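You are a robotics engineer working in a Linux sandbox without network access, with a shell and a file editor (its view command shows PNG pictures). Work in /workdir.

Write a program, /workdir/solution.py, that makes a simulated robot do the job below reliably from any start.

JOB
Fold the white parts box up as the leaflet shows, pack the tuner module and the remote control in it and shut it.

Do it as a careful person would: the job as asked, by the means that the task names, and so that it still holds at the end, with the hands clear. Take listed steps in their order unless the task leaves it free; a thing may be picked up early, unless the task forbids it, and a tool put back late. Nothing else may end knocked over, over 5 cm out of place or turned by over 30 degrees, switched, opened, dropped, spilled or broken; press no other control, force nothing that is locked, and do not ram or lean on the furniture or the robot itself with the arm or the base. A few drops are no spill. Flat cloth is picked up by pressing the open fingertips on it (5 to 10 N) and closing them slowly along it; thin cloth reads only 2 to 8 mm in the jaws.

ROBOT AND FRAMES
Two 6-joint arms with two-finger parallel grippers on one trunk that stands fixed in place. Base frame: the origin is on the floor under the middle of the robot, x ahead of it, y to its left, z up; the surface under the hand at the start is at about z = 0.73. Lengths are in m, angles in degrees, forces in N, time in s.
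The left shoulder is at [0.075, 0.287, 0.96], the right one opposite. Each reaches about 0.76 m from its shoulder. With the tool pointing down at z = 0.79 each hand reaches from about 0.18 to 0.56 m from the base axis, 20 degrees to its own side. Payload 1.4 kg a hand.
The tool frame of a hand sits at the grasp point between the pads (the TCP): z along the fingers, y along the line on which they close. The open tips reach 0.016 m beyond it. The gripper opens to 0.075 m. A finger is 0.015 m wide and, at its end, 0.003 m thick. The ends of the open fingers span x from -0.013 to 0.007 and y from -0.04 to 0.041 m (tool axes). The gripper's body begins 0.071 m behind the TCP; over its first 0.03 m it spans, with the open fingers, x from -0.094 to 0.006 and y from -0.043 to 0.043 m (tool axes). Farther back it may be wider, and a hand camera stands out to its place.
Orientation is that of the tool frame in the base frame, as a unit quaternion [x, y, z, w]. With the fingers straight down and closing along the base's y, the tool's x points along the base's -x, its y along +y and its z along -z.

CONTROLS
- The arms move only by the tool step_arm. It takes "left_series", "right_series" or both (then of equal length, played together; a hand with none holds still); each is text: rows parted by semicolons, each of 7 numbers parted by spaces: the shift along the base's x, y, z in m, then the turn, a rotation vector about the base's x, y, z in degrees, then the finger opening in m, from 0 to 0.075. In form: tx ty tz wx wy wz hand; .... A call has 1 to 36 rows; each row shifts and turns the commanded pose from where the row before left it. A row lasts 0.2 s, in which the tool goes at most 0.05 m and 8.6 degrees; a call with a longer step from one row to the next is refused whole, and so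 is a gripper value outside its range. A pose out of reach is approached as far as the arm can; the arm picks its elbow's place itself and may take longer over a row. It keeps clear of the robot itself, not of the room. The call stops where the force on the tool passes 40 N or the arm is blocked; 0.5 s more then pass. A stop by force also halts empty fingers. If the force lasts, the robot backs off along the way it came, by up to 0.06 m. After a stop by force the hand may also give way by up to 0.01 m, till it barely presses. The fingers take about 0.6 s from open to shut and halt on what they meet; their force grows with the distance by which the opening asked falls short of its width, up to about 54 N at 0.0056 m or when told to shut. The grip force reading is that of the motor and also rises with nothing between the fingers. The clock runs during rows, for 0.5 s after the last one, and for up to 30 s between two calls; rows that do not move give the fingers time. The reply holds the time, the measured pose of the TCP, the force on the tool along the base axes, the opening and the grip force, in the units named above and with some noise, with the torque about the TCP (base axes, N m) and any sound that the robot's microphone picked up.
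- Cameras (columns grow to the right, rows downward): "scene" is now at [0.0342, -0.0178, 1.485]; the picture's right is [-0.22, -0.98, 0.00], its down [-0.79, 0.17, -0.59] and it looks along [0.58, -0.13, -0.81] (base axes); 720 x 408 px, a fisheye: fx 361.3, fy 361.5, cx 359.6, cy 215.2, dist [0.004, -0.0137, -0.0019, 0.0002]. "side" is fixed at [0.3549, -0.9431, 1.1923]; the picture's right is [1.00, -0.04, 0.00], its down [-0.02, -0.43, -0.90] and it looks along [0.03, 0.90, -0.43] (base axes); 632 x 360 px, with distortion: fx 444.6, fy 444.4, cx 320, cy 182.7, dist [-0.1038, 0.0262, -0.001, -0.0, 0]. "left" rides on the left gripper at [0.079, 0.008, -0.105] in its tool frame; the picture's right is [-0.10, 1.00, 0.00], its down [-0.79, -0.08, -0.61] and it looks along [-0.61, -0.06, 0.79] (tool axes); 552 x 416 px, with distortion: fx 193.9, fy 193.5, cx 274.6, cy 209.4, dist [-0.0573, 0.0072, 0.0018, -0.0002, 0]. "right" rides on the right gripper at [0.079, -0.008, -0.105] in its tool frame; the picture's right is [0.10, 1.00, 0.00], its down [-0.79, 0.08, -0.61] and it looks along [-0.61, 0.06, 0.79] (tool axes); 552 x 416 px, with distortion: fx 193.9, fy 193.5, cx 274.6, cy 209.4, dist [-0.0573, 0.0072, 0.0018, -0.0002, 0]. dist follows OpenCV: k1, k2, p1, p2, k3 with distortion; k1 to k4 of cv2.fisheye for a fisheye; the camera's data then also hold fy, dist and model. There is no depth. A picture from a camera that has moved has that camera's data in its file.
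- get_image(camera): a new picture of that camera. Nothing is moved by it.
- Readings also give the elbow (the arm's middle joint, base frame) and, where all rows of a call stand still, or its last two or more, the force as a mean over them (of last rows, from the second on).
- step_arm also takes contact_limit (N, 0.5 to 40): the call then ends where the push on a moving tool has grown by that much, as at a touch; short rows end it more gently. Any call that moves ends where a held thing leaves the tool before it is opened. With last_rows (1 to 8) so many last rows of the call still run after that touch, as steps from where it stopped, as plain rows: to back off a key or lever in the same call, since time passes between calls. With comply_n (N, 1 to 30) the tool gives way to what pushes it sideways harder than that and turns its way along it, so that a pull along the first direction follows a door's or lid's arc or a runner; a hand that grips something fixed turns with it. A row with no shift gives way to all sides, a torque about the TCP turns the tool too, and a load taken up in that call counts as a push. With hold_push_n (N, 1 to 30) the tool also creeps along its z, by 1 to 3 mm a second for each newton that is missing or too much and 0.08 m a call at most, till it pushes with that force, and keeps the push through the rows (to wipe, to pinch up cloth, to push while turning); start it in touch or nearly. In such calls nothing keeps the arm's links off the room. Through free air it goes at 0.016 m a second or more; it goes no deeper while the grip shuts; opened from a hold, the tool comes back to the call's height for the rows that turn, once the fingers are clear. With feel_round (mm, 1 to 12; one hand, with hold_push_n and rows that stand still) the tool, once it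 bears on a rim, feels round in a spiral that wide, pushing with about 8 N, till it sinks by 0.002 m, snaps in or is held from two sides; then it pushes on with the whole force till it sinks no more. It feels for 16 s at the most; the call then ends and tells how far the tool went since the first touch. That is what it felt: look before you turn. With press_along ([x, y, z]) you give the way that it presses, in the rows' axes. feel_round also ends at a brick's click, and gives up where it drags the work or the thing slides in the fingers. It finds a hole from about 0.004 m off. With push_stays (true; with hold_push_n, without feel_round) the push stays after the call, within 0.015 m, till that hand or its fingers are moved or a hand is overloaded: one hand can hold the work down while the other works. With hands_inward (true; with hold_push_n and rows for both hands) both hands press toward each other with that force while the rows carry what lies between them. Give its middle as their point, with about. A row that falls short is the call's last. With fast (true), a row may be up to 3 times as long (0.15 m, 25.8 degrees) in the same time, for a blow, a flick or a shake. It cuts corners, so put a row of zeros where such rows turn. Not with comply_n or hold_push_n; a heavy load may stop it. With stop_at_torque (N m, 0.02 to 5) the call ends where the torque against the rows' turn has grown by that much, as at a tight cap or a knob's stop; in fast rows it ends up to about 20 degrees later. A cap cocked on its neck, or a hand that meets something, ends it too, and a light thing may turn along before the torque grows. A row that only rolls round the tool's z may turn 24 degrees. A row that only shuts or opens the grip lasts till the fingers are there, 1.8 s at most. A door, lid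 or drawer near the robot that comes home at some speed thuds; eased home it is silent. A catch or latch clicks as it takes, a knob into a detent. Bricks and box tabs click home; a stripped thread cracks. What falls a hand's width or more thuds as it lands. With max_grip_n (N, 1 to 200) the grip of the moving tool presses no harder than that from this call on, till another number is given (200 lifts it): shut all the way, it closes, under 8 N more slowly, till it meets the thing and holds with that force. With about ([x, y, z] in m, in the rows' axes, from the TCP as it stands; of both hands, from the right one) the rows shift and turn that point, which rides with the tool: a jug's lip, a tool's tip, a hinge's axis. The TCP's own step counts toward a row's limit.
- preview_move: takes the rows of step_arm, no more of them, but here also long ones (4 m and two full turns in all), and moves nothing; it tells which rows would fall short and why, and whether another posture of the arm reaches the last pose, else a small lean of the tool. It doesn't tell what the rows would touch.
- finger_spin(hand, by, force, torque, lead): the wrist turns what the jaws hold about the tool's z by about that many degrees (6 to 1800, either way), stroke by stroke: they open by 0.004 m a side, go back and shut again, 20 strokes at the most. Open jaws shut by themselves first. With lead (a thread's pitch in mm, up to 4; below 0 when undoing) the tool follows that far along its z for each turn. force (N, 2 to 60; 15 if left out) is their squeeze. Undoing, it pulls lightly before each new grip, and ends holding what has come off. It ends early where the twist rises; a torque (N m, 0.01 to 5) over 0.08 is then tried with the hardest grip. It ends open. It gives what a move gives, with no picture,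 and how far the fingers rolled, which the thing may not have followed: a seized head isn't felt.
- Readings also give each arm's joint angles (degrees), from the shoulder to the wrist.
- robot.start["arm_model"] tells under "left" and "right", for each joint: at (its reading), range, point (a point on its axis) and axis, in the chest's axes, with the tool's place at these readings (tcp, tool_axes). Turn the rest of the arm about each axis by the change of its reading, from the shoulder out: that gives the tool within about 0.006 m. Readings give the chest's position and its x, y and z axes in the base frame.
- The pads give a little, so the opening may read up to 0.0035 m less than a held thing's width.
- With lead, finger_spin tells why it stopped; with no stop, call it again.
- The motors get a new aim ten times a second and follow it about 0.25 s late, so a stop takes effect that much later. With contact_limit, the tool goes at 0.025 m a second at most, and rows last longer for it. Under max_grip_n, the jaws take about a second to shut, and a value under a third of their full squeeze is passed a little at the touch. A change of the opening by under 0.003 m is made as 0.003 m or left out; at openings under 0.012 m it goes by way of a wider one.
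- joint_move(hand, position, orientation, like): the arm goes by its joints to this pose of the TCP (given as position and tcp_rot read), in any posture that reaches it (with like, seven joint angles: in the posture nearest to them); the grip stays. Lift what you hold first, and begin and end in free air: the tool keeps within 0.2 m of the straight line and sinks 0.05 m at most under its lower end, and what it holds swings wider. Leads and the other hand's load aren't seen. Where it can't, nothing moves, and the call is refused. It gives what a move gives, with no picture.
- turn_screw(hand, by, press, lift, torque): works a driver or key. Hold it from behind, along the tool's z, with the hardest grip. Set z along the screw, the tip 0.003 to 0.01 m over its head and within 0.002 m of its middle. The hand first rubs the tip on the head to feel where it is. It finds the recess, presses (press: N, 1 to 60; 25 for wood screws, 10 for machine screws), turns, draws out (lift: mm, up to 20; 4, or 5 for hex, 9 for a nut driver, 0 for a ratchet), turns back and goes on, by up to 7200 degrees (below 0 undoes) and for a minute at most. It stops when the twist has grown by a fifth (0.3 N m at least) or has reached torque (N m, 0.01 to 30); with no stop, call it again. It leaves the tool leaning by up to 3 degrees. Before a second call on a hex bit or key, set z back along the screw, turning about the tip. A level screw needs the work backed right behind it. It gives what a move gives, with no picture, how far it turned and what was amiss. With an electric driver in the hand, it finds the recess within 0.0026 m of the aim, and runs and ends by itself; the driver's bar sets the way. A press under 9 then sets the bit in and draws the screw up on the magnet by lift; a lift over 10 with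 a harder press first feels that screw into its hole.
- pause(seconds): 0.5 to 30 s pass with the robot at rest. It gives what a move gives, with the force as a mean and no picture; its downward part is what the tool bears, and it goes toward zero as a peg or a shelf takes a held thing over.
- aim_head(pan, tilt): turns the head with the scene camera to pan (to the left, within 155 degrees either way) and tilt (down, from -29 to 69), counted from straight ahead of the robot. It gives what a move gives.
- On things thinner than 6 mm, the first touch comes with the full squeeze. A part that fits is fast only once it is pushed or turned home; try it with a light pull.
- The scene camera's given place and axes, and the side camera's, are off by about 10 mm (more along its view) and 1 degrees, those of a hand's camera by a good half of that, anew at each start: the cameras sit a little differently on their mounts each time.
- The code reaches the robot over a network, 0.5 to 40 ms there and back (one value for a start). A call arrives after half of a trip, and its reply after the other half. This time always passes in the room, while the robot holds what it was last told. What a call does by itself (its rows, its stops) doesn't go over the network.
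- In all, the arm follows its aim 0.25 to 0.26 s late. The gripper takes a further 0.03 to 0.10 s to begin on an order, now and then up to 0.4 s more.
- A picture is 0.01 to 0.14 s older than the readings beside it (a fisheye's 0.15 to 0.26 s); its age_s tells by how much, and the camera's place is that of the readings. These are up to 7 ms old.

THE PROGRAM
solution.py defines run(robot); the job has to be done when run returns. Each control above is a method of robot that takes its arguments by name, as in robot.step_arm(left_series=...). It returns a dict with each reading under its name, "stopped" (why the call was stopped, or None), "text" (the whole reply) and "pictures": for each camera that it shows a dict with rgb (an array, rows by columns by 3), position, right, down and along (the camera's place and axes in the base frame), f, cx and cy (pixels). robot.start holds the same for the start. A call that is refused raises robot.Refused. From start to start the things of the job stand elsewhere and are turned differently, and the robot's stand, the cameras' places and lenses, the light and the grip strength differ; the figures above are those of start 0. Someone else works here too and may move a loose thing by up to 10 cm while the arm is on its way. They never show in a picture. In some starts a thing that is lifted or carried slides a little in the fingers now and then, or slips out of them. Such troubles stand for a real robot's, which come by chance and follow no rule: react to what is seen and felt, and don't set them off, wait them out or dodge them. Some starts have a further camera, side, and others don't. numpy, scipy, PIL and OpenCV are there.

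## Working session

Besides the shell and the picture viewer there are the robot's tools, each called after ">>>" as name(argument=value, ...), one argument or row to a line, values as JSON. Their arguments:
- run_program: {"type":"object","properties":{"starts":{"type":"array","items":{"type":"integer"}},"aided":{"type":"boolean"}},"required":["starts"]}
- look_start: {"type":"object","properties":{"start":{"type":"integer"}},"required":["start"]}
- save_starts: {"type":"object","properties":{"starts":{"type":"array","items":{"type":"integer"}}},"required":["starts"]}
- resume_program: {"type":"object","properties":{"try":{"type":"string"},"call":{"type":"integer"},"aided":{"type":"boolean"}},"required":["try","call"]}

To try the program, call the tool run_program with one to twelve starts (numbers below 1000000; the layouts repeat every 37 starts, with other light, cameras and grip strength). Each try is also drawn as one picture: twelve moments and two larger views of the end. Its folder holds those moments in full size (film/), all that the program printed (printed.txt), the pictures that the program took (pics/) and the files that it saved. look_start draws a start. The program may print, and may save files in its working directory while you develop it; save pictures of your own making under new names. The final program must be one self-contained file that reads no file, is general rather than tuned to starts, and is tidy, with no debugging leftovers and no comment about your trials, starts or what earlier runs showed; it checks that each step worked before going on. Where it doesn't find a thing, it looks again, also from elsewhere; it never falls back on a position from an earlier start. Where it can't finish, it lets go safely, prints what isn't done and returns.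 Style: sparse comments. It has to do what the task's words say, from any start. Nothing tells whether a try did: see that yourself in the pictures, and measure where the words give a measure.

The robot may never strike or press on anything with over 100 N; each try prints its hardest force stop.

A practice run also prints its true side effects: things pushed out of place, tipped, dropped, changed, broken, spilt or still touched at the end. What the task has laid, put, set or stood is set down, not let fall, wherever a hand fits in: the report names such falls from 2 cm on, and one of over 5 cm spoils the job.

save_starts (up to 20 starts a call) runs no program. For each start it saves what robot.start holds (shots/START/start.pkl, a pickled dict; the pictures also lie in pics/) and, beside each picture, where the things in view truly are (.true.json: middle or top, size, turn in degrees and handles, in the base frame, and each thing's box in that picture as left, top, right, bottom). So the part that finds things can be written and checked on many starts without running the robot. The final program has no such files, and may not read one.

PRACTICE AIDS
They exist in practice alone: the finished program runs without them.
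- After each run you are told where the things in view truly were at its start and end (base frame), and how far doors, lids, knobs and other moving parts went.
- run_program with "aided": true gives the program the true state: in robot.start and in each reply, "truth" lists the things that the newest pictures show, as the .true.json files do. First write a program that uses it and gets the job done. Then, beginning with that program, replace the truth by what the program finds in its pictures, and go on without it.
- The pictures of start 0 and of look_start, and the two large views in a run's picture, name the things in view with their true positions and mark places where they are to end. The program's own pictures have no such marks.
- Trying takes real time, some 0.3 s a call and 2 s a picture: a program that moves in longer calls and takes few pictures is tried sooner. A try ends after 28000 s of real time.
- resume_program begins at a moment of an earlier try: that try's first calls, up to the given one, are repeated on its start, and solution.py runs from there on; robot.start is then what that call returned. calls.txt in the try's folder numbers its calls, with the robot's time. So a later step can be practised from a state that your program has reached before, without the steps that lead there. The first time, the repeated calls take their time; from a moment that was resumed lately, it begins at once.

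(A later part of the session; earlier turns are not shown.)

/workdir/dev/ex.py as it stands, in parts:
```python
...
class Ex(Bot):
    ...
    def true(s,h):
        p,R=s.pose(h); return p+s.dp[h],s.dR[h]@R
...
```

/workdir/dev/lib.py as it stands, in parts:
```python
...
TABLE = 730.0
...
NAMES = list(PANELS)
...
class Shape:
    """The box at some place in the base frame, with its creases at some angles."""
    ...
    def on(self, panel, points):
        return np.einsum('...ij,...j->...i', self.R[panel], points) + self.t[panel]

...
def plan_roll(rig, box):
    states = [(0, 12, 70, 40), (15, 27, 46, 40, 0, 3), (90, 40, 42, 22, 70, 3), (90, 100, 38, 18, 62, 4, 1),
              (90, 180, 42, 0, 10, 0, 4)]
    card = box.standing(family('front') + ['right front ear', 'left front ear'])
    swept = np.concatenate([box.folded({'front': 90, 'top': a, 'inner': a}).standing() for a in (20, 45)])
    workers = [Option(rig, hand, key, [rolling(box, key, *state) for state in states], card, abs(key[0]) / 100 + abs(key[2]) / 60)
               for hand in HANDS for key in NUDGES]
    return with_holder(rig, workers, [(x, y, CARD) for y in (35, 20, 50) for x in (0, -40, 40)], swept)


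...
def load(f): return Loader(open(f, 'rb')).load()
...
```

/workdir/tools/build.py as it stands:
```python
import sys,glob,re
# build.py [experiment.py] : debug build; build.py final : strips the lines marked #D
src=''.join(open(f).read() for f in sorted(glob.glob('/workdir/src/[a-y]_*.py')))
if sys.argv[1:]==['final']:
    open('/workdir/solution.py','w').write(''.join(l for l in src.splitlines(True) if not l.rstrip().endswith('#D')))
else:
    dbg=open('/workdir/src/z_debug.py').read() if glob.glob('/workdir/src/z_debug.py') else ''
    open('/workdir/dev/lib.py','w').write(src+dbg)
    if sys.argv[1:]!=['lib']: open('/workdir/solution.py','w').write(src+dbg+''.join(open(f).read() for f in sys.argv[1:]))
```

```bash
cd /workdir; cat src/f_fold.py src/h_pack.py src/i_lid.py src/z_debug.py
```

```text
# ---------------------------------------------------------------- folding with one hand

class Edge:
    """A panel with a free edge: its crease's middle, the way out from there, its width, places to take it."""

    def __init__(self, middle, out, width, places):
        self.middle, self.out, self.width, self.places = vec(*middle, 0), out, width, places
        self.along = np.cross(Z, out)


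EDGES = {'top': Edge((0, -129.6), -Y, 63.4, (0, -15, 15)), 'flap': Edge((0, 262.6), Y, 49.6, (0, -40, 40)),
         'right side': Edge((96.5, 0), X, 58.2, (0, -45, 45)), 'left side': Edge((-96.5, 0), -X, 58.2, (0, -45, 45)),
         'right wing': Edge((92, 213), X, 50.1, (0, -10, 10)), 'left wing': Edge((-92, 213), -X, 50.1, (0, -10, 10))}
LEAN = 45.0
KEPT = 0.49, 0.6
CREEP = 0.025


def pinching(box, edge, key, inset, lean=-2.5, opening=OPEN, push=0.0, torque=0.0, height=CARD, squeeze=0.0):
    """One fingertip on the parent panel, so far inside the crease, with the hand leaning inward."""
    place, side, pitch = key
    along = box.way(*edge.along)
    camera = azimuth(along * side)
    R = rot(-along * lean) @ attitude(camera, camera, pitch)
    tip = TIP + (6 * np.sign(pitch), -np.sign(R[:, 1] @ box.way(*edge.out)) * opening / 2, 0)
    spot = box.point(*(edge.middle + edge.along * place - edge.out * inset + Z * height))
    return Way(spot, R, tip, opening - squeeze, -Z * push, -along * torque)


def plan_fold(rig, box, name):
    edge, card, options = EDGES[name], box.standing(family(name)), []
    states = [(12, -2.5, OPEN, 22, -500), (12, 25, 60, 19, 250), (15, LEAN, 60, 19, 250), (25, LEAN, 20, 19, 250)]
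    for hand, *key in itertools.product(HANDS, edge.places, (1, -1), (-25, -12, 0, 12, 25)):
        ways = [pinching(box, edge, key, *state) for state in states[:2 if name == 'top' else 4]]
        options.append(Option(rig, hand, key, ways, card, abs(key[2]) / 33 + abs(key[0]) / 66, ways[1:]))
    return best(options)


def angle_of(box, name):
    return box.angles[name] + box.angles['inner'] * (name == 'top')


def expect_fold(rig, name, angle, sigma):
    if name == 'top':
        rig.belief.expect('top', angle / 2, 3)
        rig.belief.expect('inner', angle / 2, sigma)
    else:
        rig.belief.expect(name, angle, sigma)
    rig.belief.doubt(SLOTS['box'], (4, 4, 1.5))


def inset_for(edge, angle):
    return min(69 - edge.width * cos(angle) - CARD * sin(angle), 0.85 * edge.width)


def dwell(angle, top, aim):
    """How long to hold a crease at the top angle for it to creep to its aim, rather too briefly."""
    left = angle + 4 if angle > 0.42 * top else max(min(top * KEPT[1], top - 25), angle)
    return float(np.clip((aim - left) / ((top - left) * CREEP), 0, 2 if top < aim + 10 else 12))


def pinch(rig, hand, name, key, aim, most):
    """Pins the parent panel with one finger and bends the panel up with the other."""
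    box, edge = rig.box, EDGES[name]
    angle, width = angle_of(box, name), edge.width
    inset = inset_for(edge, angle)

    def way(*state, **more):
        return pinching(box, edge, key, inset, *state, **more)

    def opening(lean, angle):
        if angle < 90 + lean:
            return inset * cos(lean) + width * cos(angle - lean) + 1.5
        return (inset * sin(angle) + CARD) / sin(angle - lean)

    def carried(lean):
        """The panel's angle while its edge sticks to the outer pad."""
        return lean + np.degrees(np.arcsin(min((width * sin(angle) + inset * sin(lean)) / width, 1))) - 0.001

    first, torque = (-2.5, -500) if angle < 8 else (0, 0)
    slides = carried(most) > most + 50
    if slides:
        top = min(aim / KEPT[1], 90 + most + np.degrees(np.arcsin(inset * cos(most) / width)), 165)
        end = opening(most, top)
    else:
        top, end = carried(most), opening(most, carried(most)) - 4
    wait = dwell(angle, top, aim) if most < LEAN else 0
    bite = 7 if angle < 8 else 5
    rows = [way(first, height=z) for z in (5, 3, 2)]
    rows += [way(first, OPEN, 22 * t, torque * t) for t in np.linspace(0.2, 1, 5)]
    rig.play({hand: rows}, max_grip_n=16 if angle < 25 else 13)
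    rows = [way(first, opening(0, carried(0)), 22, torque, squeeze=bite)] * 2
    for lean in np.linspace(first, most, int((most - first) / 7) + 2)[1:]:
        span = max(opening(lean, carried(lean)), end)
        rows.append(way(lean, span, 20, 250, squeeze=min(bite + 2, span - end + 5 * (not slides))))
    if slides:
        rows += [way(most, g, 20, 250, squeeze=min(bite, g - end)) for g in np.linspace(span, end, 8)[1:]]
    rows += [rows[-1]] * (1 + int(wait * 5))
    back = [(most, end + 10, 16), (most, end + 22, 13), (most - 7, end + 35, 11), (most - 14, end + 48, 9), (most - 21, OPEN, 7)]
    rows += [way(lean, min(g, OPEN), push) for lean, g, push in back]
    rows += through(rows[-1], way(12, OPEN, 3), way(5, height=6))
    if rig.attempt({hand: rows})[0]:
        here = rig.arms[hand].way.at(rows[0].tip * (1, rig.arms[hand].width / rows[0].opening, 1))
        rig.play({hand: [here.but(opening=g, tip=here.tip * (1, g / here.opening, 1)) for g in np.linspace(here.opening + 10, OPEN, 4)]})
    rig.go(hand, way(height=14), way(height=70), way(height=75).moved(box.way(*edge.out) * -40 * (top > 110)), max_grip_n=200)
    note(rig, hand, 'pinch from %.0f inset %.0f top %.0f end %.0f wait %.1f' % (angle, inset, top, end, wait))  #D
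    expect_fold(rig, name, min(max(min(top - 17, top * KEPT[0]), angle) + wait * (top - angle) * CREEP, aim), 12)


def fold(rig, name, least, aim):
    """Bends a panel, pinch by pinch, till it stays at the least angle."""
    edge, option = EDGES[name], plan_fold(rig, rig.box, name)
    note(rig, None, 'FOLD', name, option.hand, option.key, round(option.margin, 2))  #D
    if option.margin < 0:
        raise Trouble(f'the {name} is out of reach')
    hand, key = option.hand, option.key

    def hover(height):
        return pinching(rig.box, edge, key, inset_for(edge, angle_of(rig.box, name)), height=height)
    rig.park(other(hand))
    rig.approach(hand, hover(75))
    for _ in range(9):
        if angle_of(rig.box, name) >= least:
            return
        rig.go(hand, hover(70), hover(14))
        rig.look(hand)
        rig.go(hand, hover(8))
        pinch(rig, hand, name, key, aim, LEAN if aim > 30 else 28)
        rig.look(hand)


# ---------------------------------------------------------------- folding with two hands

STIFF = 0.014
HOLDS = {'side': [(-55, y) for y in (0, -50, 50)] + [(x, y) for y in (-100, 100, -160, 160) for x in (-50, 0)],
         'wing': [(x, y) for y in (240, 195, 150, 100) for x in (-60, 0)],
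         'flap': [(x, y) for y in (145, 175) for x in (0, -60, 60)]}
CREASING = {'side': (149, 14), 'wing': (166, 0), 'flap': (176, 2)}


def pressing(box, name, key, angle, off=0.0, load=0.0, weight=0.0):
    """Shut fingers against a panel at this angle: on its edge while it is low, then on its outer face."""
    edge, (place, camera, lean, pitch) = EDGES[name], key
    out, along = box.way(*edge.out), box.way(*edge.along)
    R = rot(along * lean) @ rot(out * pitch) @ attitude(azimuth(-out) + camera)
    up, inward = out * cos(angle) + Z * sin(angle), Z * cos(angle) - out * sin(angle)
    rim = box.point(*(edge.middle + edge.along * place + Z * CARD / 2)) + up * edge.width - inward * (CARD / 2 + off)
    shank = max(angle, 90 - lean)
    spot = rim - (out * cos(shank) + Z * sin(shank)) * 11
    tip = TIP + np.clip(3 * (R.T @ (inward if angle > 90 else -out)), -1, 1) * (6, 3, 0)
    spring = STIFF * np.ptp(PANELS[name][3] @ edge.along[:2]) * (12 + 0.47 * angle) / (edge.width - 11)
    return Way(spot, R, tip, 0.0, inward * load * spring - (Z + out * 0.15) * weight)


def plan_press(rig, box, name):
    edge, card, workers, kind = EDGES[name], box.standing(family(name)), [], name.split()[-1]
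    top, weight = CREASING[kind]
    for hand, *key in itertools.product(HANDS, edge.places, range(-135, 181, 45), (-10, 5), (0, -25, 25)):
        ways = [pressing(box, name, key, *state) for state in ((55, 12), (110, 0, 1), (top, 0, 1, weight))]
        cost = 0.2 * (key[2] < 0) + abs(key[3]) / 60 + abs(key[0]) / 300 + 0.4 * (abs(key[1]) > 90)
        workers.append(Option(rig, hand, key, ways, card, cost))
    swept = np.concatenate([box.folded({name: angle}).standing() for angle in (90, 130, top)])
    return with_holder(rig, workers, [(x * (edge.out[0] or 1), y, CARD) for x, y in HOLDS[kind]], swept)


def press_over(rig, name):
    """Pushes a panel over and holds it down till its crease has set, while the other hand holds the box."""
    margin, worker, holder = plan_press(rig, rig.box, name)
    if margin < 0:
        raise Trouble(f'the {name} is out of reach')
    hand, key, (top, weight) = worker.hand, worker.key, CREASING[name.split()[-1]]
    note(rig, None, 'PRESS', name, hand, key, holder.key, round(margin, 2))  #D

    def way(*state):
        return pressing(rig.box, name, key, *state)
    rig.park(hand)
    hold(rig, holder)
    rig.approach(hand, way(rig.box.angles[name], 14).moved(Z * 45))
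    angle = rig.box.angles[name]
    rows = through(rig.arms[hand].way, way(angle, 14).moved(Z * 12), way(angle, 12), way(angle))
    rows += [way(a, 0, min((a - angle) / 30, 1)) for a in np.linspace(angle, top - 9, 11)[1:]]
    rig.play({hand: rows + line(rows[-1], way(top, 0, 1, weight), 5)})
    rig.call('pause', seconds=7)
    note(rig, hand, 'pressed')  #D
    rows = line(rig.arms[hand].way, way(top - 12, 0, 0.8), 5)
    rows += [way(a, 0, 0.8 * max(a - 100, 0) / (top - 112)) for a in np.linspace(top - 12, 75, 9)[1:]]
    rig.play({hand: rows + through(rows[-1], way(75, 5).moved(Z * 45))})
    note(rig, hand, 'up')  #D
    rig.belief.expect(name, 0.595 * top, 8)
    for child in family(name)[1:]:
        rig.belief.expect(child, -11, 4)
    rig.look(hand)
    rig.park(hand)
    release(rig, holder.hand)


# ---------------------------------------------------------------- packing

class Thing:
    def __init__(self, name, length, height, place):
        self.name, self.length, self.height, self.place = name, length, height, place
        self.p, self.yaw = None, None


WIDTH = 42.0


def grasping(spot, camera, tilt, opening):
    return Way(spot + Z * 6, attitude(camera, camera, tilt), TIP, opening)


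def plan_pack(rig, box, thing):
    options, card = [], box.cloud(family('front') + ['base', 'right back ear', 'left back ear'])
    for hand, take, put, tilt in itertools.product(HANDS, (0, 180), (0, 180), (0, -15, 15, -30, 30)):
        ways = [grasping(thing.p + Z * z, thing.yaw + take, tilt, OPEN) for z in (0, 70)]
        ways += [grasping(box.point(0, thing.place, z), box.yaw + put, tilt, WIDTH + 6) for z in (CARD, 80)]
        options.append(Option(rig, hand, (take, put, tilt), ways, card[card[:, 2] > TABLE + 6], abs(tilt) / 30))
    return best(options)


def pack(rig, thing):
    option = plan_pack(rig, rig.box, thing)
    if option.margin < 0:
        raise Trouble(f'the {thing.name} is out of reach')
    hand, (take, put, tilt) = option.hand, option.key
    note(rig, None, 'PACK', thing.name, hand, option.key, round(option.margin, 2))  #D
    rig.park(other(hand))
    grasp = grasping(thing.p, thing.yaw + take, tilt, OPEN)
    rig.travel({hand: grasp.moved(Z * 70)})
    rig.rest(hand)
    rig.picture(hand)  #D
    rig.go(hand, grasp.moved(Z * 25), grasp)
    rig.picture(hand)  #D
    grasp = grasp.but(opening=0.0)
    rig.play({hand: [grasp] * 7}, max_grip_n=25)
    note(rig, hand, 'grasped')  #D
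    rig.go(hand, grasp.moved(Z * 40))

    def over(height):
        return grasping(rig.box.point(0, thing.place, CARD + height), rig.box.yaw + put, tilt, 0.0)
    rig.approach(hand, over(80))
    rig.go(hand, over(25), over(5), over(0), over(0).but(force=-Z * 4))
    note(rig, hand, 'put')  #D
    free = over(0).but(opening=WIDTH + 7)
    rig.play({hand: [free] * 3 + line(free, free.moved(Z * 80), 5)}, max_grip_n=200)
    note(rig, hand, 'free', D.things[thing.name])  #D
    rig.picture(hand)  #D


# ---------------------------------------------------------------- the lid

def lifting(box, key, back, lid, opening=0.0, push=0.0):
    """The flap between the fingers."""
    (place, side, pitch), box = key, box.folded({'back': back, 'lid': lid})
    camera = azimuth(box.way(side, 0))
    R = rot(box.way(box.angles['flap'] - 90 + 0.8 * (back + lid), 0)) @ attitude(camera, camera, pitch)
    return Way(box.on(NAMES.index('flap'), vec(place, 287, CARD / 2)), R, TIP, opening, Z * push)


def shutting(box, key, back, lid, reach, *state):
    return nudging(box.folded({'back': back, 'lid': lid}), 'lid', key, 129.7 + reach, *state)


def plan_lid(rig, box, spots):
    states = [(8, 2, 150, 40), (25, 10, 118, 40, 0, 2), (90, 15, 115, 25, 0, 2), (90, 30, 115, 20, 0, 3)]
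    swept = np.concatenate([box.standing(family('front')), box.folded({'back': 90, 'lid': 28}).standing(family('front'))])
    workers, empty = [], np.zeros((0, 3))
    for hand in HANDS:
        for key in NUDGES:
            ways = [lifting(box, key, 0, 0, 40), lifting(box, key, 22, 8, 0, 2)] + [shutting(box, key, *state) for state in states]
            option = Option(rig, hand, key, ways, empty, abs(key[0]) / 100 + abs(key[2]) / 60)
            option.limit(Option(rig, hand, key, [shutting(box, key, 90, 90, 115, 0, 0, 12)], empty).margin)
            workers.append(option)
    return with_holder(rig, workers, spots, swept, 12)


def shut_lid(rig, spots):
    """Lifts the lid by its flap, gets a finger under it and sweeps it over."""
    margin, worker, holder = plan_lid(rig, rig.box, spots)
    if margin < 0:
        raise Trouble('the lid is out of reach')
    hand, key = worker.hand, worker.key
    note(rig, None, 'LID', hand, key, holder.key, round(margin, 2))  #D
    rig.park(hand)
    hold(rig, holder, 12)

    def flap(*state):
        return lifting(rig.box, key, *state)

    def way(*state):
        return shutting(rig.box, key, *state)

    def entry():
        spot = way(rig.box.angles['back'], rig.box.angles['lid'], 133, 40).moved(rig.box.way(0, 14, -14))
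        return spot.moved(Z * max(TABLE + 6 - spot.p[2], 0))
    rig.approach(hand, flap(0, 0, 40).moved(Z * 60))
    rig.go(hand, flap(0, 0, 40))
    rig.play({hand: [flap(0, 0)] * 4 + [flap(22 * t, 8 * t, 0, 2) for t in np.linspace(0, 1, 8)] + [flap(22, 8, 0, 2)] * 5})
    note(rig, hand, 'lifted')  #D
    free = flap(8, 2, 45)
    rig.play({hand: line(flap(22, 8), flap(8, 2), 4) + [free] * 3 + line(free, free.moved(Z * 50))})
    rig.belief.expect('back', 10, 7)
    rig.belief.expect('lid', 1, 3)
    rig.go(hand, entry().moved(rig.box.way(0, 25, 110)), entry().moved(rig.box.way(0, 25, 50)))
    rig.look(hand)
    note(rig, hand, 'let go')  #D
    rig.go(hand, entry().moved(rig.box.way(0, 8, 10)), entry(), entry().moved(rig.box.way(0, -14)))
    back, lid = rig.box.angles['back'], rig.box.angles['lid']
    states = [(back, lid, 128, 40, 0, 0), (max(back, 25), lid + 10, 118, 40, 0, 1.5), (max(back, 60), lid + 12, 115, 32, 0, 1.5),
              (90, lid + 15, 115, 25, 0, 2), (90, max(lid + 15, 28), 115, 20, 0, 2.5)]
    for a, b in zip(states, states[1:]):
        rig.play({hand: [way(*state) for state in between(a, b, count=6)]})
        note(rig, hand, fmt(b))  #D
    rig.picture('scene')  #D
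    release(rig, holder.hand)
    rig.go(holder.hand, rig.arms[holder.hand].way.moved(rig.box.way(0, -70, 20)))
    note(rig, hand, 'holder gone')  #D
    states = [states[-1], (90, 42, 105, 16, 0, 2.5), (90, 55, 98, 12, 0, 2.5), (90, 75, 92, 5, 0, 3), (90, 90, 90, 0, 0, 8)]
    for a, b in zip(states, states[1:]):
        rig.play({hand: [way(*state) for state in between(a, b, count=5)]})
        note(rig, hand, fmt(b))  #D
        rig.picture('scene')  #D
    rig.call('pause', seconds=20)
    release(rig, hand)
    note(rig, hand, 'released')  #D
    rig.belief.expect('back', 89, 3)
    rig.belief.expect('lid', 88, 7)
    rig.park()
    rig.picture('scene')  #D


# ================================================================ debugging
import os, pickle, sys, time
np.set_printoptions(precision=1, suppress=True, linewidth=200)
TRUE = {'front wall': 'front', 'wall top': 'top', 'inner wall': 'inner', 'back wall': 'back', 'lid flap': 'flap',
        'right lid wing': 'right wing', 'left lid wing': 'left wing'}
class D: calls = 0; angles = {}; pose = None; things = {}; shown = {}; cheat = True; tilt = 0; t0 = time.time(); z = 0
def short(n): return ''.join(w[0].upper() for w in n.split()[:-1]) + n.split()[-1]
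def fmt(v, d=0): return ' '.join('%.*f' % (d, x) for x in v)
def take(reply):
    for t in reply.get('truth') or []:
        n = t['name'][16:]; n = TRUE.get(n, n)
        if t['name'] == 'white parts box': D.pose = vec(t['centre'][0] * 1000, t['centre'][1] * 1000, t['yaw']); D.tilt = t['tilt']; D.z = t['centre'][2] * 1000 - 731
        elif t['name'].startswith('white parts box') and 'now' in t: D.angles[n] = t['now']
        else: D.things[t['name']] = t
def note(rig, hand, *words):
    out = [D.calls, *words]
    if hand:
        a = rig.arms[hand]; b = rig.box; w = a.here(); J = jacobian(hand, a.q, a.way.tip)[:3]; W = 1 / (FRICTION * STIFFNESS + 30)
        F = np.linalg.lstsq(np.r_[J.T * W[:, None], np.eye(3) / 20], np.r_[STIFFNESS * (inverse(hand, *a.command) - a.q) * W, ZERO], rcond=None)[0]
        out += ['|', hand[0], 'tip', fmt((w.p - b.origin) @ b.axes), 'err', fmt((w.p - a.way.p) @ b.axes), 'F', fmt(F @ b.axes), 'g %.1f' % a.width]
        if rig.arms[other(hand)].way.force.any() and rig.reply[other(hand) + '_force'][2] < 9: out += ['HOLD', rig.reply[other(hand) + '_force'][2]]
    ch = {n: v for n, v in D.angles.items() if abs(v - D.shown.get(n, 0)) > 1.5}; D.shown.update(ch)
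    out += ['|', *('%s %.0f' % (short(n), v) for n, v in ch.items())]
    if D.pose is not None:
        d = D.pose - D.shown.get('pose', D.pose); d[2] = wrap(d[2])
        if abs(d).max() > 2 or D.tilt > 1.5: out += ['| box moved', fmt(d), 'tilt %.0f' % D.tilt]
        if abs(d).max() > 2 or 'pose' not in D.shown: D.shown['pose'] = D.pose
    print(*out)
def save(rig):
    os.makedirs('st', exist_ok=True)
    pickle.dump(({k: v for k, v in vars(rig).items() if k not in ('robot', 'reply')}, {k: v for k, v in vars(D).items() if k[0] != '_'}), open('st/%d.pkl' % D.calls, 'wb'))
_call, _attempt, _rest, _glance, _picture = Rig.call, Rig.attempt, Rig.rest, Rig.glance, Rig.picture
def call(rig, control, **kw):
    r = _call(rig, control, **kw); D.calls += 1; take(r)
    extra = [l[:170] for l in r['text'].split('\n') if 'left_position' in r and not l.startswith(('left_', 'right_', 'time', 'chest', 'head', 'left joints', 'right joints', 'stops so far'))]
    if extra: print('  ', D.calls, '>>', extra, [fmt(r[h + '_force']) for h in HANDS] if r['stopped'] else '')
    return r
def attempt(rig, *a, **k): r = _attempt(rig, *a, **k); save(rig); return r
def rest(rig, hand): _rest(rig, hand); save(rig)
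def picture(rig, name):
    cam = _picture(rig, name); c = copy.copy(cam); del c.red, c.blue, c.grey, c.light, c.warmth
    pickle.dump(dict(cam=c, name=name, q={h: a.q for h, a in rig.arms.items()}, width={h: a.width for h, a in rig.arms.items()}, belief=rig.belief, balls=rig.blockers(name), angles=dict(D.angles), pose=D.pose, things=D.things), open('p_%03d_%s.pkl' % (D.calls, name), 'wb'))
    D.last = cam; return cam
def cheat(rig, sigma=2):
    B = rig.belief; i = np.arange(18, 21); B.P[i], B.P[:, i] = 0, 0; B.x[i] = D.pose; B.P[i, i] = np.square([sigma, sigma, sigma / 3])
    for n, v in D.angles.items(): B.expect(n, v, 2 if v > 2 else 0.3)
def glance(rig, name, **kw):
    before = copy.deepcopy((rig.belief.x, rig.belief.P)); found = _glance(rig, name, **kw)
    if D.pose is None: return found
    d = rig.belief.x[18:21] - D.pose; d[2] = wrap(d[2]); A = rig.box.angles
    fresh = [TRUE.get(t['name'][16:], t['name'][16:]) for t in rig.reply.get('truth') or []]
    bad = {short(n): '%.0f/%.0f' % (A[n], v) for n, v in D.angles.items() if abs(A[n] - v) > 4 and n not in ('top', 'inner')}
    if abs(A['top'] + A['inner'] - D.angles.get('top', 0) - D.angles.get('inner', 0)) > 5: bad['roll'] = '%.0f+%.0f' % (A['top'], A['inner'])
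    if not found or bad or abs(d[:2]).max() > 9 or abs(d[2]) > 4:
        print('  ', D.calls, 'VISION', name, found, '%.2f' % rig.belief.share, fmt(d, 1), bad)
        if D.cheat:
            rig.belief.x, rig.belief.P = before; cheat(rig); q = rig.arms[name].q if name in HANDS else None
            rig.belief.update(name, D.last, q, rig.blockers(name)); found = True
            for arm in rig.arms.values():
                if not arm.way.force.any(): arm.way = arm.here()
    return found
Rig.call, Rig.attempt, Rig.rest, Rig.glance, Rig.picture = call, attempt, rest, glance, picture
class Loader(pickle.Unpickler):
    def find_class(self, module, name): return globals()[name] if name in ('Belief', 'Arm', 'Way', 'Camera', 'Option', 'Thing', 'Shape') else super().find_class(module, name)
def load(f): return Loader(open(f, 'rb')).load()
def begin(robot, state=None):
    sys.stdout = open('log.txt', 'w', buffering=1)
    import types; sys.modules.setdefault(Rig.__module__, types.SimpleNamespace(**globals()))
    if not state:
        take(robot.start); return Rig(robot)
    rig = Rig.__new__(Rig); rig.carrying = None; a, d = load('/workdir/runs/%s/st/%d.pkl' % state); vars(rig).update(a)
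    for k, v in d.items(): setattr(D, k, v)
    rig.robot, rig.reply = robot, robot.start; take(robot.start)
    for arm in rig.arms.values(): arm.read(robot.start)
    return rig

def overlay(cam, shape, balls, scale=2):
    e = Outline(cam, shape, balls, (180, 570)); off, found = e.measure(cam, 2); im = cv2.resize(cam.rgb[..., ::-1], None, fx=scale, fy=scale, interpolation=cv2.INTER_CUBIC).copy()
    for p, o, f in zip(e.at, off, found): cv2.circle(im, tuple(np.round((p + 0.5) * scale - 0.5).astype(int).tolist()), 1, (0, 200, 0) if f and abs(o) < 1.2 else (255, 100, 0) if f else (0, 0, 255), -1)
    return im

def true_thing(name):
    t = Thing(name, *{'tuner module': (84, 17, -20), 'remote control': (120, 16, 35)}[name]); T = D.things[name]
    t.p, t.yaw = vec(T['centre'][0] * 1000, T['centre'][1] * 1000, TABLE), T['yaw'] + 90
    return t
def step(f, rig, *a):
    try: f(rig, *a)
    except Trouble as e:
        print('TROUBLE', e)
        for h in sorted(HANDS, key=lambda h: rig.arms[h].way.force[2] < -10):
            try: release(rig, h); rig.rest(h); rig.park(h)
            except Trouble as e: print('TROUBLE again', e)
```

```bash
cd /workdir; cat src/c_see.py; ls tools; cat tools/log.sh; ls runs | tail -15; ls runs/042*
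```

```text
# ---------------------------------------------------------------- seeing

class Camera:
    def __init__(self, picture):
        self.rgb = np.asarray(picture['rgb'])
        self.develop()
        self.p = vec(*picture['position']) * 1000
        self.R = self.square([picture[k] for k in ('right', 'down', 'along')])
        self.f, self.centre = vec(picture['f'], picture.get('fy', picture['f'])), vec(picture['cx'], picture['cy'])
        self.k = vec(*picture.get('dist', [0] * 5))
        self.fisheye = picture.get('model') == 'fisheye'

    def develop(self):
        self.red, green, self.blue = cv2.split(cv2.GaussianBlur(self.rgb.astype(np.float32), (0, 0), 0.7))
        self.grey = (self.red + green + self.blue) / 3
        self.light = np.log(self.grey + 8)
        self.warmth = (self.red - self.blue) / (self.red + self.blue + 10)

    @staticmethod
    def square(axes):
        u, _, v = np.linalg.svd(np.array(axes, float).T)
        return u @ v

    def placed(self, p, R):
        cam = copy.copy(self)
        cam.p, cam.R = p, R
        return cam

    def shifted(self, x):
        return self.placed(self.p + self.R @ x[:3], self.R @ rot(x[3:]))

    def project(self, points):
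        x, y, z = np.moveaxis((points - self.p) @ self.R, -1, 0)
        k = self.k
        if self.fisheye:
            r = np.hypot(x, y) + 1e-9
            t = np.arctan2(r, z)
            scale = t * np.polyval([*k[3::-1], 1], t * t) / r
            u, v = x * scale, y * scale
        else:
            z = np.maximum(z, 0.1)
            x, y = x / z, y / z
            r = np.minimum(x * x + y * y, 5.0)
            scale = 1 + r * (k[0] + r * (k[1] + r * k[4]))
            u = x * scale + 2 * k[2] * x * y + k[3] * (r + 2 * x * x)
            v = y * scale + k[2] * (r + 2 * y * y) + 2 * k[3] * x * y
        return np.stack([u, v], -1) * self.f + self.centre

    def sees(self, points, border=4):
        size = np.array(self.rgb.shape[1::-1])
        view, at = points - self.p, self.project(points)
        ahead = view @ self.R[:, 2] > 0.35 * norm(view, axis=-1)
        return ahead & (at > border).all(-1) & (at < size - 1 - border).all(-1)

    def across(self, points, along):
        """Where edges lie in the picture, the normals there, and their pixels per mm."""
        at = self.project(points)
        t = self.project(points + along) - at
        size = norm(t, axis=-1) + 1e-9
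        return at, t[:, ::-1] * (-1, 1) / size[:, None], size


def sample(image, at):
    return map_coordinates(image, [at[..., 1], at[..., 0]], order=1, mode='nearest')


def peak(slopes, scores, steps):
    i = np.clip(scores.argmax(1), 1, slopes.shape[1] - 2)
    rows = np.arange(len(i))
    a, b, c = slopes[rows, i - 1], slopes[rows, i], slopes[rows, i + 1]
    return scores[rows, i], steps[i] + 0.5 * np.clip(0.5 * (a - c) / np.minimum(a - 2 * b + c, -1e-6), -1, 1)


def hidden(eye, rays, far, balls):
    centres = balls[:, :3] - eye
    along = rays @ centres.T
    return ((dot(centres, centres) - along ** 2 < balls[:, 3] ** 2) & (along > 0) & (along < far[:, None])).any(1)


def fit_mount(picture, hand):
    """The pose of a hand's camera in its tool frame, from the edges of the open fingers."""
    s = 1 if hand == 'left' else -1
    axes = [(-0.0975 * s, 0.9952, 0), (-0.787, -0.077 * s, -0.6121), (-0.6092, -0.0598 * s, 0.7908)]
    first = Camera(picture).placed(vec(79.4, s * 7.8, -104.9), Camera.square(axes))
    corners = np.array([(7.14, 18.78, -42), (6.15, 7.48, -12.32), (6.15, 2.74, 14.46), (6.15, 0, 14.46),
                        (-6.12, 0, 14.46), (-34.49, 0.78, -20)]) + Y * OPEN / 2
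    spread = (np.linspace(0.1, 0.9, 12), np.linspace(0.15, 0.85, 10), [0.5] * 3, (0.35, 0.5, 0.65),
              np.linspace(0.1, 0.9, 12))
    edges = [((a + (b - a) * t) * (1, side, 1), side * (b - a) * (1, side, 1) / 100)
             for side in (1, -1) for a, b, ts in zip(corners, corners[1:], spread) for t in ts]
    points, along = map(np.array, zip(*edges))
    grey = first.grey
    soft = np.log(cv2.GaussianBlur(grey, (0, 0), 1.2) + 5)
    normals = first.across(points, along)[1]
    lateral = np.arange(-18, 18.1, 1.5)
    shifts = np.array(list(itertools.product(lateral, lateral, np.arange(-27, 27.1, 3))))
    at = first.project(points - (shifts @ first.R.T)[:, None])
    scores = np.clip(sample(soft, at + 2.5 * normals) - sample(soft, at - 2.5 * normals), -0.3, 0.6).mean(1)
    x, sigma = np.r_[shifts[scores.argmax()], ZERO], np.repeat((6, 0.55), 3)
    for reach in (3, 2, 2):
        at, normals, _ = first.shifted(x).across(points, along)
        steps = np.arange(-reach - 1, reach + 1.01, 0.5)
        profile = sample(grey, at[:, None] + normals[:, None] * steps[:, None])
        slopes = profile[:, 2:] - profile[:, :-2]
        strength, offset = peak(slopes, slopes, steps[1:-1])
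        seen, ok = at + normals * offset[:, None], strength > 6

        def misfit(x):
            return np.r_[dot(first.shifted(x).project(points) - seen, normals)[ok], x / sigma * 0.5]
        x = least_squares(misfit, x, loss='cauchy', f_scale=0.5, x_scale=sigma).x
    cam = first.shifted(x)
    return cam.p, cam.R


class Outline:
    """The edges of the white faces that a camera should see: against brown, or faintly against other faces."""

    def __init__(self, cam, shape, balls, table, skip=()):
        points, face = shape.on(RIM_PANEL, RIM), shape.R[RIM_PANEL, :, 2]
        out = np.einsum('nij,nj->ni', shape.R[RIM_PANEL], RIM_OUT)
        face = face * np.sign(dot(cam.p - points, face))[:, None]
        points = points + face * CARD / 2
        far = norm(points - cam.p, axis=1)
        rays = (points - cam.p) / far[:, None]
        along = np.cross(face, out)
        beside = np.cross(rays, along)
        beside *= (np.sign(dot(beside, out)) / (norm(beside, axis=1) + 1e-9))[:, None]
        pixel = far / cam.f[0]
        i = np.flatnonzero(cam.sees(points) & (-dot(rays, face) * 40 > 4 * pixel) & (abs(dot(rays, along)) < 0.95))
        i = i[~hidden(cam.p, rays[i], far[i], balls) & ~np.isin(RIM_PANEL[i], [NAMES.index(name) for name in skip])]
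        probes = rays[i] + beside[i] * vec(-2.5, 1, 4)[:, None, None] / cam.f[0]
        hits = shape.hits(cam.p, probes.reshape(-1, 3)).reshape(len(NAMES), 3, -1)
        hits[RIM_PANEL[i], :, np.arange(len(i))] = np.inf
        inside, close, outside = hits.min(0)
        ground = points[i, 0] + rays[i, 0] * (points[i, 2] - TABLE) / np.maximum(-rays[i, 2], 1e-6)
        brown = np.isinf(close) & np.isinf(outside) & (rays[i, 2] < -0.15) & (ground > table[0]) & (ground < table[1])
        brown |= RIM_CUT[i] & (-dot(rays[i], out[i]) * CARD > 2.2 * pixel[i])
        faint = RIM_CUT[i] & np.isfinite(outside) & (abs(dot(shape.R[hits[:, 2].argmin(0), :, 2], face[i])) < 0.8)
        keep = (np.minimum(inside, close) > far[i] - 3) & (brown | faint)
        i, self.brown = i[keep], brown[keep]
        self.points, self.panel, self.pixel = points[i], RIM_PANEL[i], pixel[i]
        self.at, normals, size = cam.across(self.points, along[i])
        self.normals = normals * np.sign(dot(normals, cam.project(self.points + beside[i]) - self.at))[:, None]
        self.weight = np.minimum(size * 6 / 5, 1) * np.where(self.brown, 1, 0.6)

    def contrast(self, cam, at, reach):
        """From -0.5 to 1, how much the picture looks like these edges at these places."""
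        step = self.normals * np.reshape(reach, (-1, 1))
        warmer = (sample(cam.warmth, at + step) - sample(cam.warmth, at - step)) / 0.15
        inner, middle, outer = (sample(cam.light, at + step * t) for t in (-1, 0.3, 1))
        change = np.maximum(abs(outer - inner), np.minimum(inner, outer) - middle) / 0.15
        return np.clip(np.where(self.brown, warmer, change), -0.5, 1)

    def measure(self, cam, reach):
        """How far out from each place the edge lies in the picture, and whether it was found."""
        steps = np.arange(-reach - 3, reach + 3.01, 0.5)
        at = self.at[:, None] + self.normals[:, None] * steps[:, None]
        red, blue, warmth, light = (sample(image, at) for image in (cam.red, cam.blue, cam.warmth, cam.light))
        browner = np.maximum(blue[:, :-2] - blue[:, 2:], 0.8 * (red[:, 2:] - red[:, :-2]))[:, 5:-5]
        slopes = np.where(self.brown[:, None], browner, 120 * abs(light[:, :-2] - light[:, 2:])[:, 5:-5])
        fits = np.where(self.brown[:, None], warmth[:, 9:-3] - warmth[:, 1:-11] > 0.05, reach <= 5)
        strength, offset = peak(slopes, slopes * fits, steps[6:-6])
        return offset + 0.28 * self.brown, (strength > 4) & (abs(offset) < reach)


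SLOTS = {'left': slice(0, 6), 'right': slice(6, 12), 'scene': slice(12, 18), 'box': slice(18, 21)}
CREASES = slice(21, None)
DRIFT = vec(0.2, 0.2, 0.25, 0.45, 0.35, 0.35)
EFFORTS = (((), (8, 5, 3, 2)), (((15, 4, 3),), (5, 3, 2)), ((), (30, 20, 12, 6, 3, 2)),
           (((40, 8, 6), (8, 3, 2)), (14, 8, 5, 3, 2)))


class Belief:
    """A Kalman filter over the errors of the joint readings and of the scene camera, the box's place
    and the angles of its creases."""

    def __init__(self, mounts):
        self.mounts, self.table = mounts, (180.0, 570.0)
        sigma = np.r_[[1, 1.5, 2, 2.5, 2, 2] * 2, 8, 8, 15, 1, 1, 1, 100, 100, 90, [0.3] * (len(NAMES) - 1)]
        self.x, self.P = np.zeros(len(sigma)), np.diag(sigma ** 2)
        self.x[SLOTS['box']] = 420, 60, 180

    def shape(self, x=None):
        x = self.x if x is None else x
        return Shape(*x[SLOTS['box']], dict(zip(NAMES[1:], x[CREASES])))

    def doubt(self, slot, sigma):
        i = np.arange(len(self.x))[slot]
        self.P[i, i] += np.square(sigma)

    def expect(self, name, angle, sigma):
        i = CREASES.start + NAMES.index(name) - 1
        self.P[i], self.P[:, i] = 0, 0
        self.x[i], self.P[i, i] = angle, sigma ** 2

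    def camera(self, name, cam, q, x=None):
        error = (self.x if x is None else x)[SLOTS[name]]
        if name == 'scene':
            return cam.shifted(error)
        (p, R), (place, turn) = forward(name, q + error), self.mounts[name]
        return cam.placed(p + R @ place, R @ turn)

    def search(self, cam, balls, skip, x, span, turn, step):
        """The best place of the box on a grid about its supposed one."""
        shape = self.shape(x)
        edge = Outline(cam, shape, balls, self.table, skip)
        line = np.arange(-(span // step), span // step + 1) * step
        shifts = np.array(list(itertools.product(line, line, [0])))
        normals, best = edge.normals, (-np.inf, None)
        for yaw in np.arange(-(turn // (step * 0.4)), turn // (step * 0.4) + 1) * step * 0.4:
            points = (edge.points - shape.origin) @ rot(Z * yaw).T + shape.origin
            if turn > 20:
                edge.normals = normals @ rot(Z * yaw)[:2, :2]
            reach = np.clip(0.9 * step / edge.pixel, 2, 12)
            scores = edge.contrast(cam, cam.project(points + shifts[:, None]), reach) @ edge.weight
            scores = scores / (edge.weight.sum() + 1) - 0.03 * (norm(shifts, axis=1) / span) ** 2
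            if scores.max() > best[0]:
                best = scores.max(), (*shifts[scores.argmax(), :2], yaw)
        x[SLOTS['box']] += best[1]

    def scan(self, cam, balls, x, i):
        """The best angle of one crease, which may be far from the expected one."""
        mean, sigma = self.x[i], self.P[i, i] ** 0.5
        angles, scores = np.arange(0, min(mean + 3 * sigma, 130), 2.5), []
        for x[i] in angles:
            edge = Outline(cam, self.shape(x), balls, self.table)
            reach = np.clip(1.6 / edge.pixel, 1.5, 3)
            scores.append((edge.contrast(cam, edge.at, reach) - 0.4) @ edge.weight)
        x[i] = angles[np.argmax(scores - np.minimum(0.5 * ((angles - mean) / sigma) ** 2, 4))]

    def slopes(self, name, cam, q, x, edge):
        shape = self.shape(x)
        pull = np.stack([dot(cam.project(edge.points + d * 0.1) - edge.at, edge.normals) for d in (X, Y, Z)], 1) * 10

        def turning(centres, axes):
            return np.radians(dot(np.cross(axes, edge.points[:, None] - centres), pull[:, None]))
        J = np.zeros((len(pull), len(x)))
        J[:, SLOTS['box']] = np.c_[pull[:, :2], turning(shape.origin[None], Z[None])]
        pivots, axes = (np.array([PANELS[n][k] for n in NAMES[1:]]) for k in (1, 2))
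        panels = np.arange(1, len(NAMES))
        J[:, CREASES] = turning(shape.on(panels, pivots), np.einsum('nij,nj->ni', shape.R[1:], axes)) * HANGS[edge.panel]
        if name == 'scene':
            J[:, SLOTS[name]] = -np.c_[pull @ cam.R, turning(cam.p[None], cam.R.T)]
        else:
            J[:, SLOTS[name]] = -turning(*chain(name, q + x[SLOTS[name]])[:2])
        return J

    def refine(self, name, raw, q, balls, skip, x, reaches):
        prior = np.linalg.inv(self.P)
        for reach in reaches:
            cam = self.camera(name, raw, q, x)
            edge = Outline(cam, self.shape(x), balls, self.table, skip)
            offset, found = edge.measure(cam, reach)
            J, dx = self.slopes(name, cam, q, x, edge), np.zeros(len(x))
            for _ in range(5):
                misfit = offset - J @ dx
                w = found * edge.weight / (1 + (misfit / max(0.6, reach / 4)) ** 2) / 1.5 ** 2
                information = prior + J.T * w @ J
                dx = np.linalg.solve(information, J.T @ (w * offset) + prior @ (self.x - x))
            x = x + dx
        good = edge.weight[found & (abs(misfit) < 1.2)].sum()
        return good / (edge.weight.sum() + 15), x, np.linalg.inv(information)

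    def update(self, name, raw, q, balls, efforts=EFFORTS):
        """Takes in a picture, unless too few of the box's edges are found in it."""
        if name in HANDS:
            self.doubt(SLOTS[name], DRIFT)
        self.doubt(CREASES, np.where(self.x[CREASES] > 5, 0.7, 0.05))
        loose = {i: panel for i, panel in enumerate(NAMES[1:], CREASES.start) if self.P[i, i] > 6 ** 2}
        skip, tries = [child for panel in loose.values() for child in family(panel)], []
        for grids, reaches in efforts:
            x = self.x.copy()
            for grid in grids:
                self.search(self.camera(name, raw, q), balls, skip, x, *grid)
            tries.append(self.refine(name, raw, q, balls, skip, x, reaches))
            if tries[-1][0] > 0.7:
                break
        self.share, x, P = max(tries, key=lambda t: t[0])
        if loose:
            for i in loose:
                self.scan(self.camera(name, raw, q, x), balls, x, i)
                self.x[i] = x[i]
            self.share, x, P = self.refine(name, raw, q, balls, (), x, (4, 3, 2))
        if self.share > 0.45:
            self.x, self.P = x, P
        return self.share > 0.45
build.py
crop.py
log.sh
mont.py
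plot.py
rect.py
see.py
seeall.py
sheet.py
summ.py
#!/bin/bash
d=$(ls -d /workdir/runs/* | tail -1); echo $d; cat $d/log.txt | cut -c1-${1:-220}
031_start7
032_start17
032_start26
032_start27
032_start7
033_start7
034_start7
035_start7
036_start7
037_start7
038_start7
039_start7
040_start7
041_start7
042_start7
calls.txt
film
film.png
log.txt
p_204_scene.pkl
p_207_right.pkl
p_211_left.pkl
p_230_scene.pkl
pics
printed.txt
solution.py
st
```

```bash
cd /workdir; tools/log.sh 240 | sed 's/np.float64//g'; cat runs/042_start7/calls.txt | cut -c1-150 | tail -32; cat runs/042_start7/printed.txt | tail -30 | cut -c1-300
```

```text
/workdir/runs/042_start7
204 ROLL left (-20, 1, 0) ((0, 35, 3.0), (-90.0), 25, 45) 1 |
212 entry | l tip -19 -206 7 err 1 -0 1 F -0 1 -1 g 0.0 |
214 15 27 46 40 0 2 0 | l tip -18 -172 50 err 2 -3 1 F -0 4 -0 g 0.0 | front 11 top 20 inner 14
215 45 34 43 35 0 2 0 | l tip -19 -126 93 err 1 -0 2 F -0 3 -1 g 0.0 | front 41 top 24 inner 16
216 70 36 42 28 35 2 0 | l tip -19 -78 106 err 1 4 3 F 0 1 -1 g 35.1 | RFear 88 front 72 Rside 87 top 20 inner 13
217 88 38 42 22 70 2 0 | l tip -19 -45 104 err 1 4 3 F 0 2 -3 g 69.8 | RFear 90 front 90 LFear 90
218 88 75 39 20 70 5 -1 | l tip -19 -28 80 err 1 5 3 F -0 1 -7 g 70.1 | top 49 inner 20
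219 89 100 39 18 62 6 0 | l tip -19 -31 56 err 1 -3 -4 F -0 0 -7 g 63.4 | front 83 Rside 89 top 85
220 90 122 41 12 46 6 3 | l tip -18 -32 46 err 2 -2 4 F -0 1 -9 g 45.6 | top 83 inner 36 Lside 90
221 90 141 44 7 38 6 4 | l tip -19 -34 30 err 1 2 2 F 0 -1 -5 g 37.7 | front 88 top 97 inner 41
222 90 153 45 3 30 4 4 | l tip -18 -40 26 err 2 4 4 F -0 0 -5 g 29.3 | inner 52
223 90 166 43 0 19 1 2 | l tip -18 -48 25 err 2 5 6 F -0 1 -4 g 20.7 | inner 65
224 90 180 42 0 8 0 2 | l tip -19 -56 25 err 1 8 8 F -1 0 -4 g 16.4 | top 81 inner 86
225 squeezed | l tip -19 -54 25 err 1 9 7 F -0 1 -7 g 16.4 |
226 open | l tip -18 -68 86 err 2 2 -2 F -1 -1 3 g 30.4 | RFear 86 front 50 top 54 inner 46 LFear 87 Lside 87
199 441.8 s step_arm
200 443.3 s step_arm
201 444.1 s joint_move
202 444.1 s get_image
203 447.0 s step_arm
204 447.0 s get_image
205 454.3 s step_arm
206 455.0 s joint_move
207 455.1 s get_image
208 457.6 s step_arm
209 460.0 s step_arm
210 460.8 s joint_move
211 460.8 s get_image
212 462.0 s step_arm
213 462.7 s step_arm
214 464.3 s step_arm
215 465.8 s step_arm
216 467.5 s step_arm
217 469.0 s step_arm
218 470.7 s step_arm
219 472.2 s step_arm
220 473.8 s step_arm
221 475.3 s step_arm
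222 476.9 s step_arm
223 478.5 s step_arm
224 480.5 s step_arm
225 482.3 s step_arm
226 484.2 s step_arm
227 486.8 s step_arm
228 489.1 s step_arm
229 495.7 s step_arm
230 495.7 s get_image
```

View /workdir/runs/042_start7/film.png

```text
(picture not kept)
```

```bash
cd /workdir; python3 tools/build.py lib; cat > /tmp/a.py <<'E'
import sys; sys.path.insert(0,'/workdir/dev')
from lib import *
for n in range(219,227):
    a,d=load('/workdir/runs/042_start7/st/%d.pkl'%n); A=d['angles']
    s=Shape(0,0,0,A); k=NAMES.index('inner')
    P=s.on(k,np.array([(50,-195.7,0),(50,-195.7,3),(0,-193,0),(0,-193,3),(0,-136.4,1.5)]))-(0,0,TABLE)
    print(n,[A[x] for x in('front','top','inner','right front ear','left front ear','right side','left side')],P[:,1:].ravel(), d['tilt'])
E
python3 /tmp/a.py; python3 - <<'E'
import json,glob
t=json.load(open(sorted(glob.glob('/workdir/shots/7/pics/*scene*.true.json'))[0]))
t=t if isinstance(t,list) else t.get('things',t)
for x in t:
    if 'inner' in x['name'] or x['name']=='white parts box' or 'top' in x['name']: print(x)
E
```

```text
219 [82.9, 84.8, 20.8, 89.1, 89.1, 88.8, 88.8] [-13.2  53.3 -13.6  50.4 -15.8  53.7 -16.3  50.8 -72.   60.6] 0
220 [84.4, 82.6, 36.5, 89.3, 89.3, 89.8, 89.8] [-15.6  38.6 -16.8  35.8 -18.   39.7 -19.2  36.9 -70.5  60.9] 0
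221 [88.4, 96.6, 40.8, 89.5, 89.6, 90.0, 90.0] [-23.9  17.5 -26.1  15.4 -25.8  19.5 -28.   17.4 -66.3  59. ] 0
222 [88.7, 97.1, 51.8, 89.5, 89.5, 90.0, 90.0] [-33.    9.6 -35.5   8.  -34.5  11.9 -37.   10.3 -66.1  58.9] 0
223 [89.0, 95.8, 65.2, 89.6, 89.6, 90.0, 90.0] [-44.    3.8 -46.9   2.8 -45.    6.3 -47.8   5.3 -65.7  59. ] 0
224 [89.4, 80.8, 86.5, 89.6, 89.6, 89.9, 89.2] [-50.3   3.4 -53.2   2.7 -50.9   6.  -53.8   5.3 -65.4  60.8] 0
225 [89.2, 80.5, 87.2, 89.6, 89.6, 89.9, 89.1] [-50.7   3.4 -53.6   2.7 -51.3   6.  -54.3   5.3 -65.6  60.8] 0
226 [50.4, 54.2, 46.3, 86.2, 87.1, 88.7, 87.3] [ -55.7   83.   -54.3   80.4  -58.1   81.7  -56.6   79.1 -106.8   52.8] 0
{'name': 'white parts box', 'centre': [0.389, 0.016, 0.731], 'size': [0.193, 0.143, 0.003], 'yaw': 176.0, 'tilt': 0, 'foot_top_z': [0.73, 0.733], 'box': [223, 249, 306, 347]}
{'name': 'white parts box wall top', 'centre': [0.398, 0.149, 0.731], 'moves': 'turns', 'axis': [1.0, -0.07, 0.0], 'pivot': [0.398, 0.145, 0.731], 'now': -0.0, 'shut_open': [90.0, 0.0], 'box': [200, 279, 220, 352]}
{'name': 'white parts box inner wall', 'centre': [0.401, 0.181, 0.731], 'handles': [[0.402, 0.201, 0.731]], 'moves': 'turns', 'axis': [1.0, -0.07, 0.0], 'pivot': [0.399, 0.152, 0.731], 'now': -0.0, 'shut_open': [90.0, 0.0], 'box': [180, 280, 218, 361]}
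```

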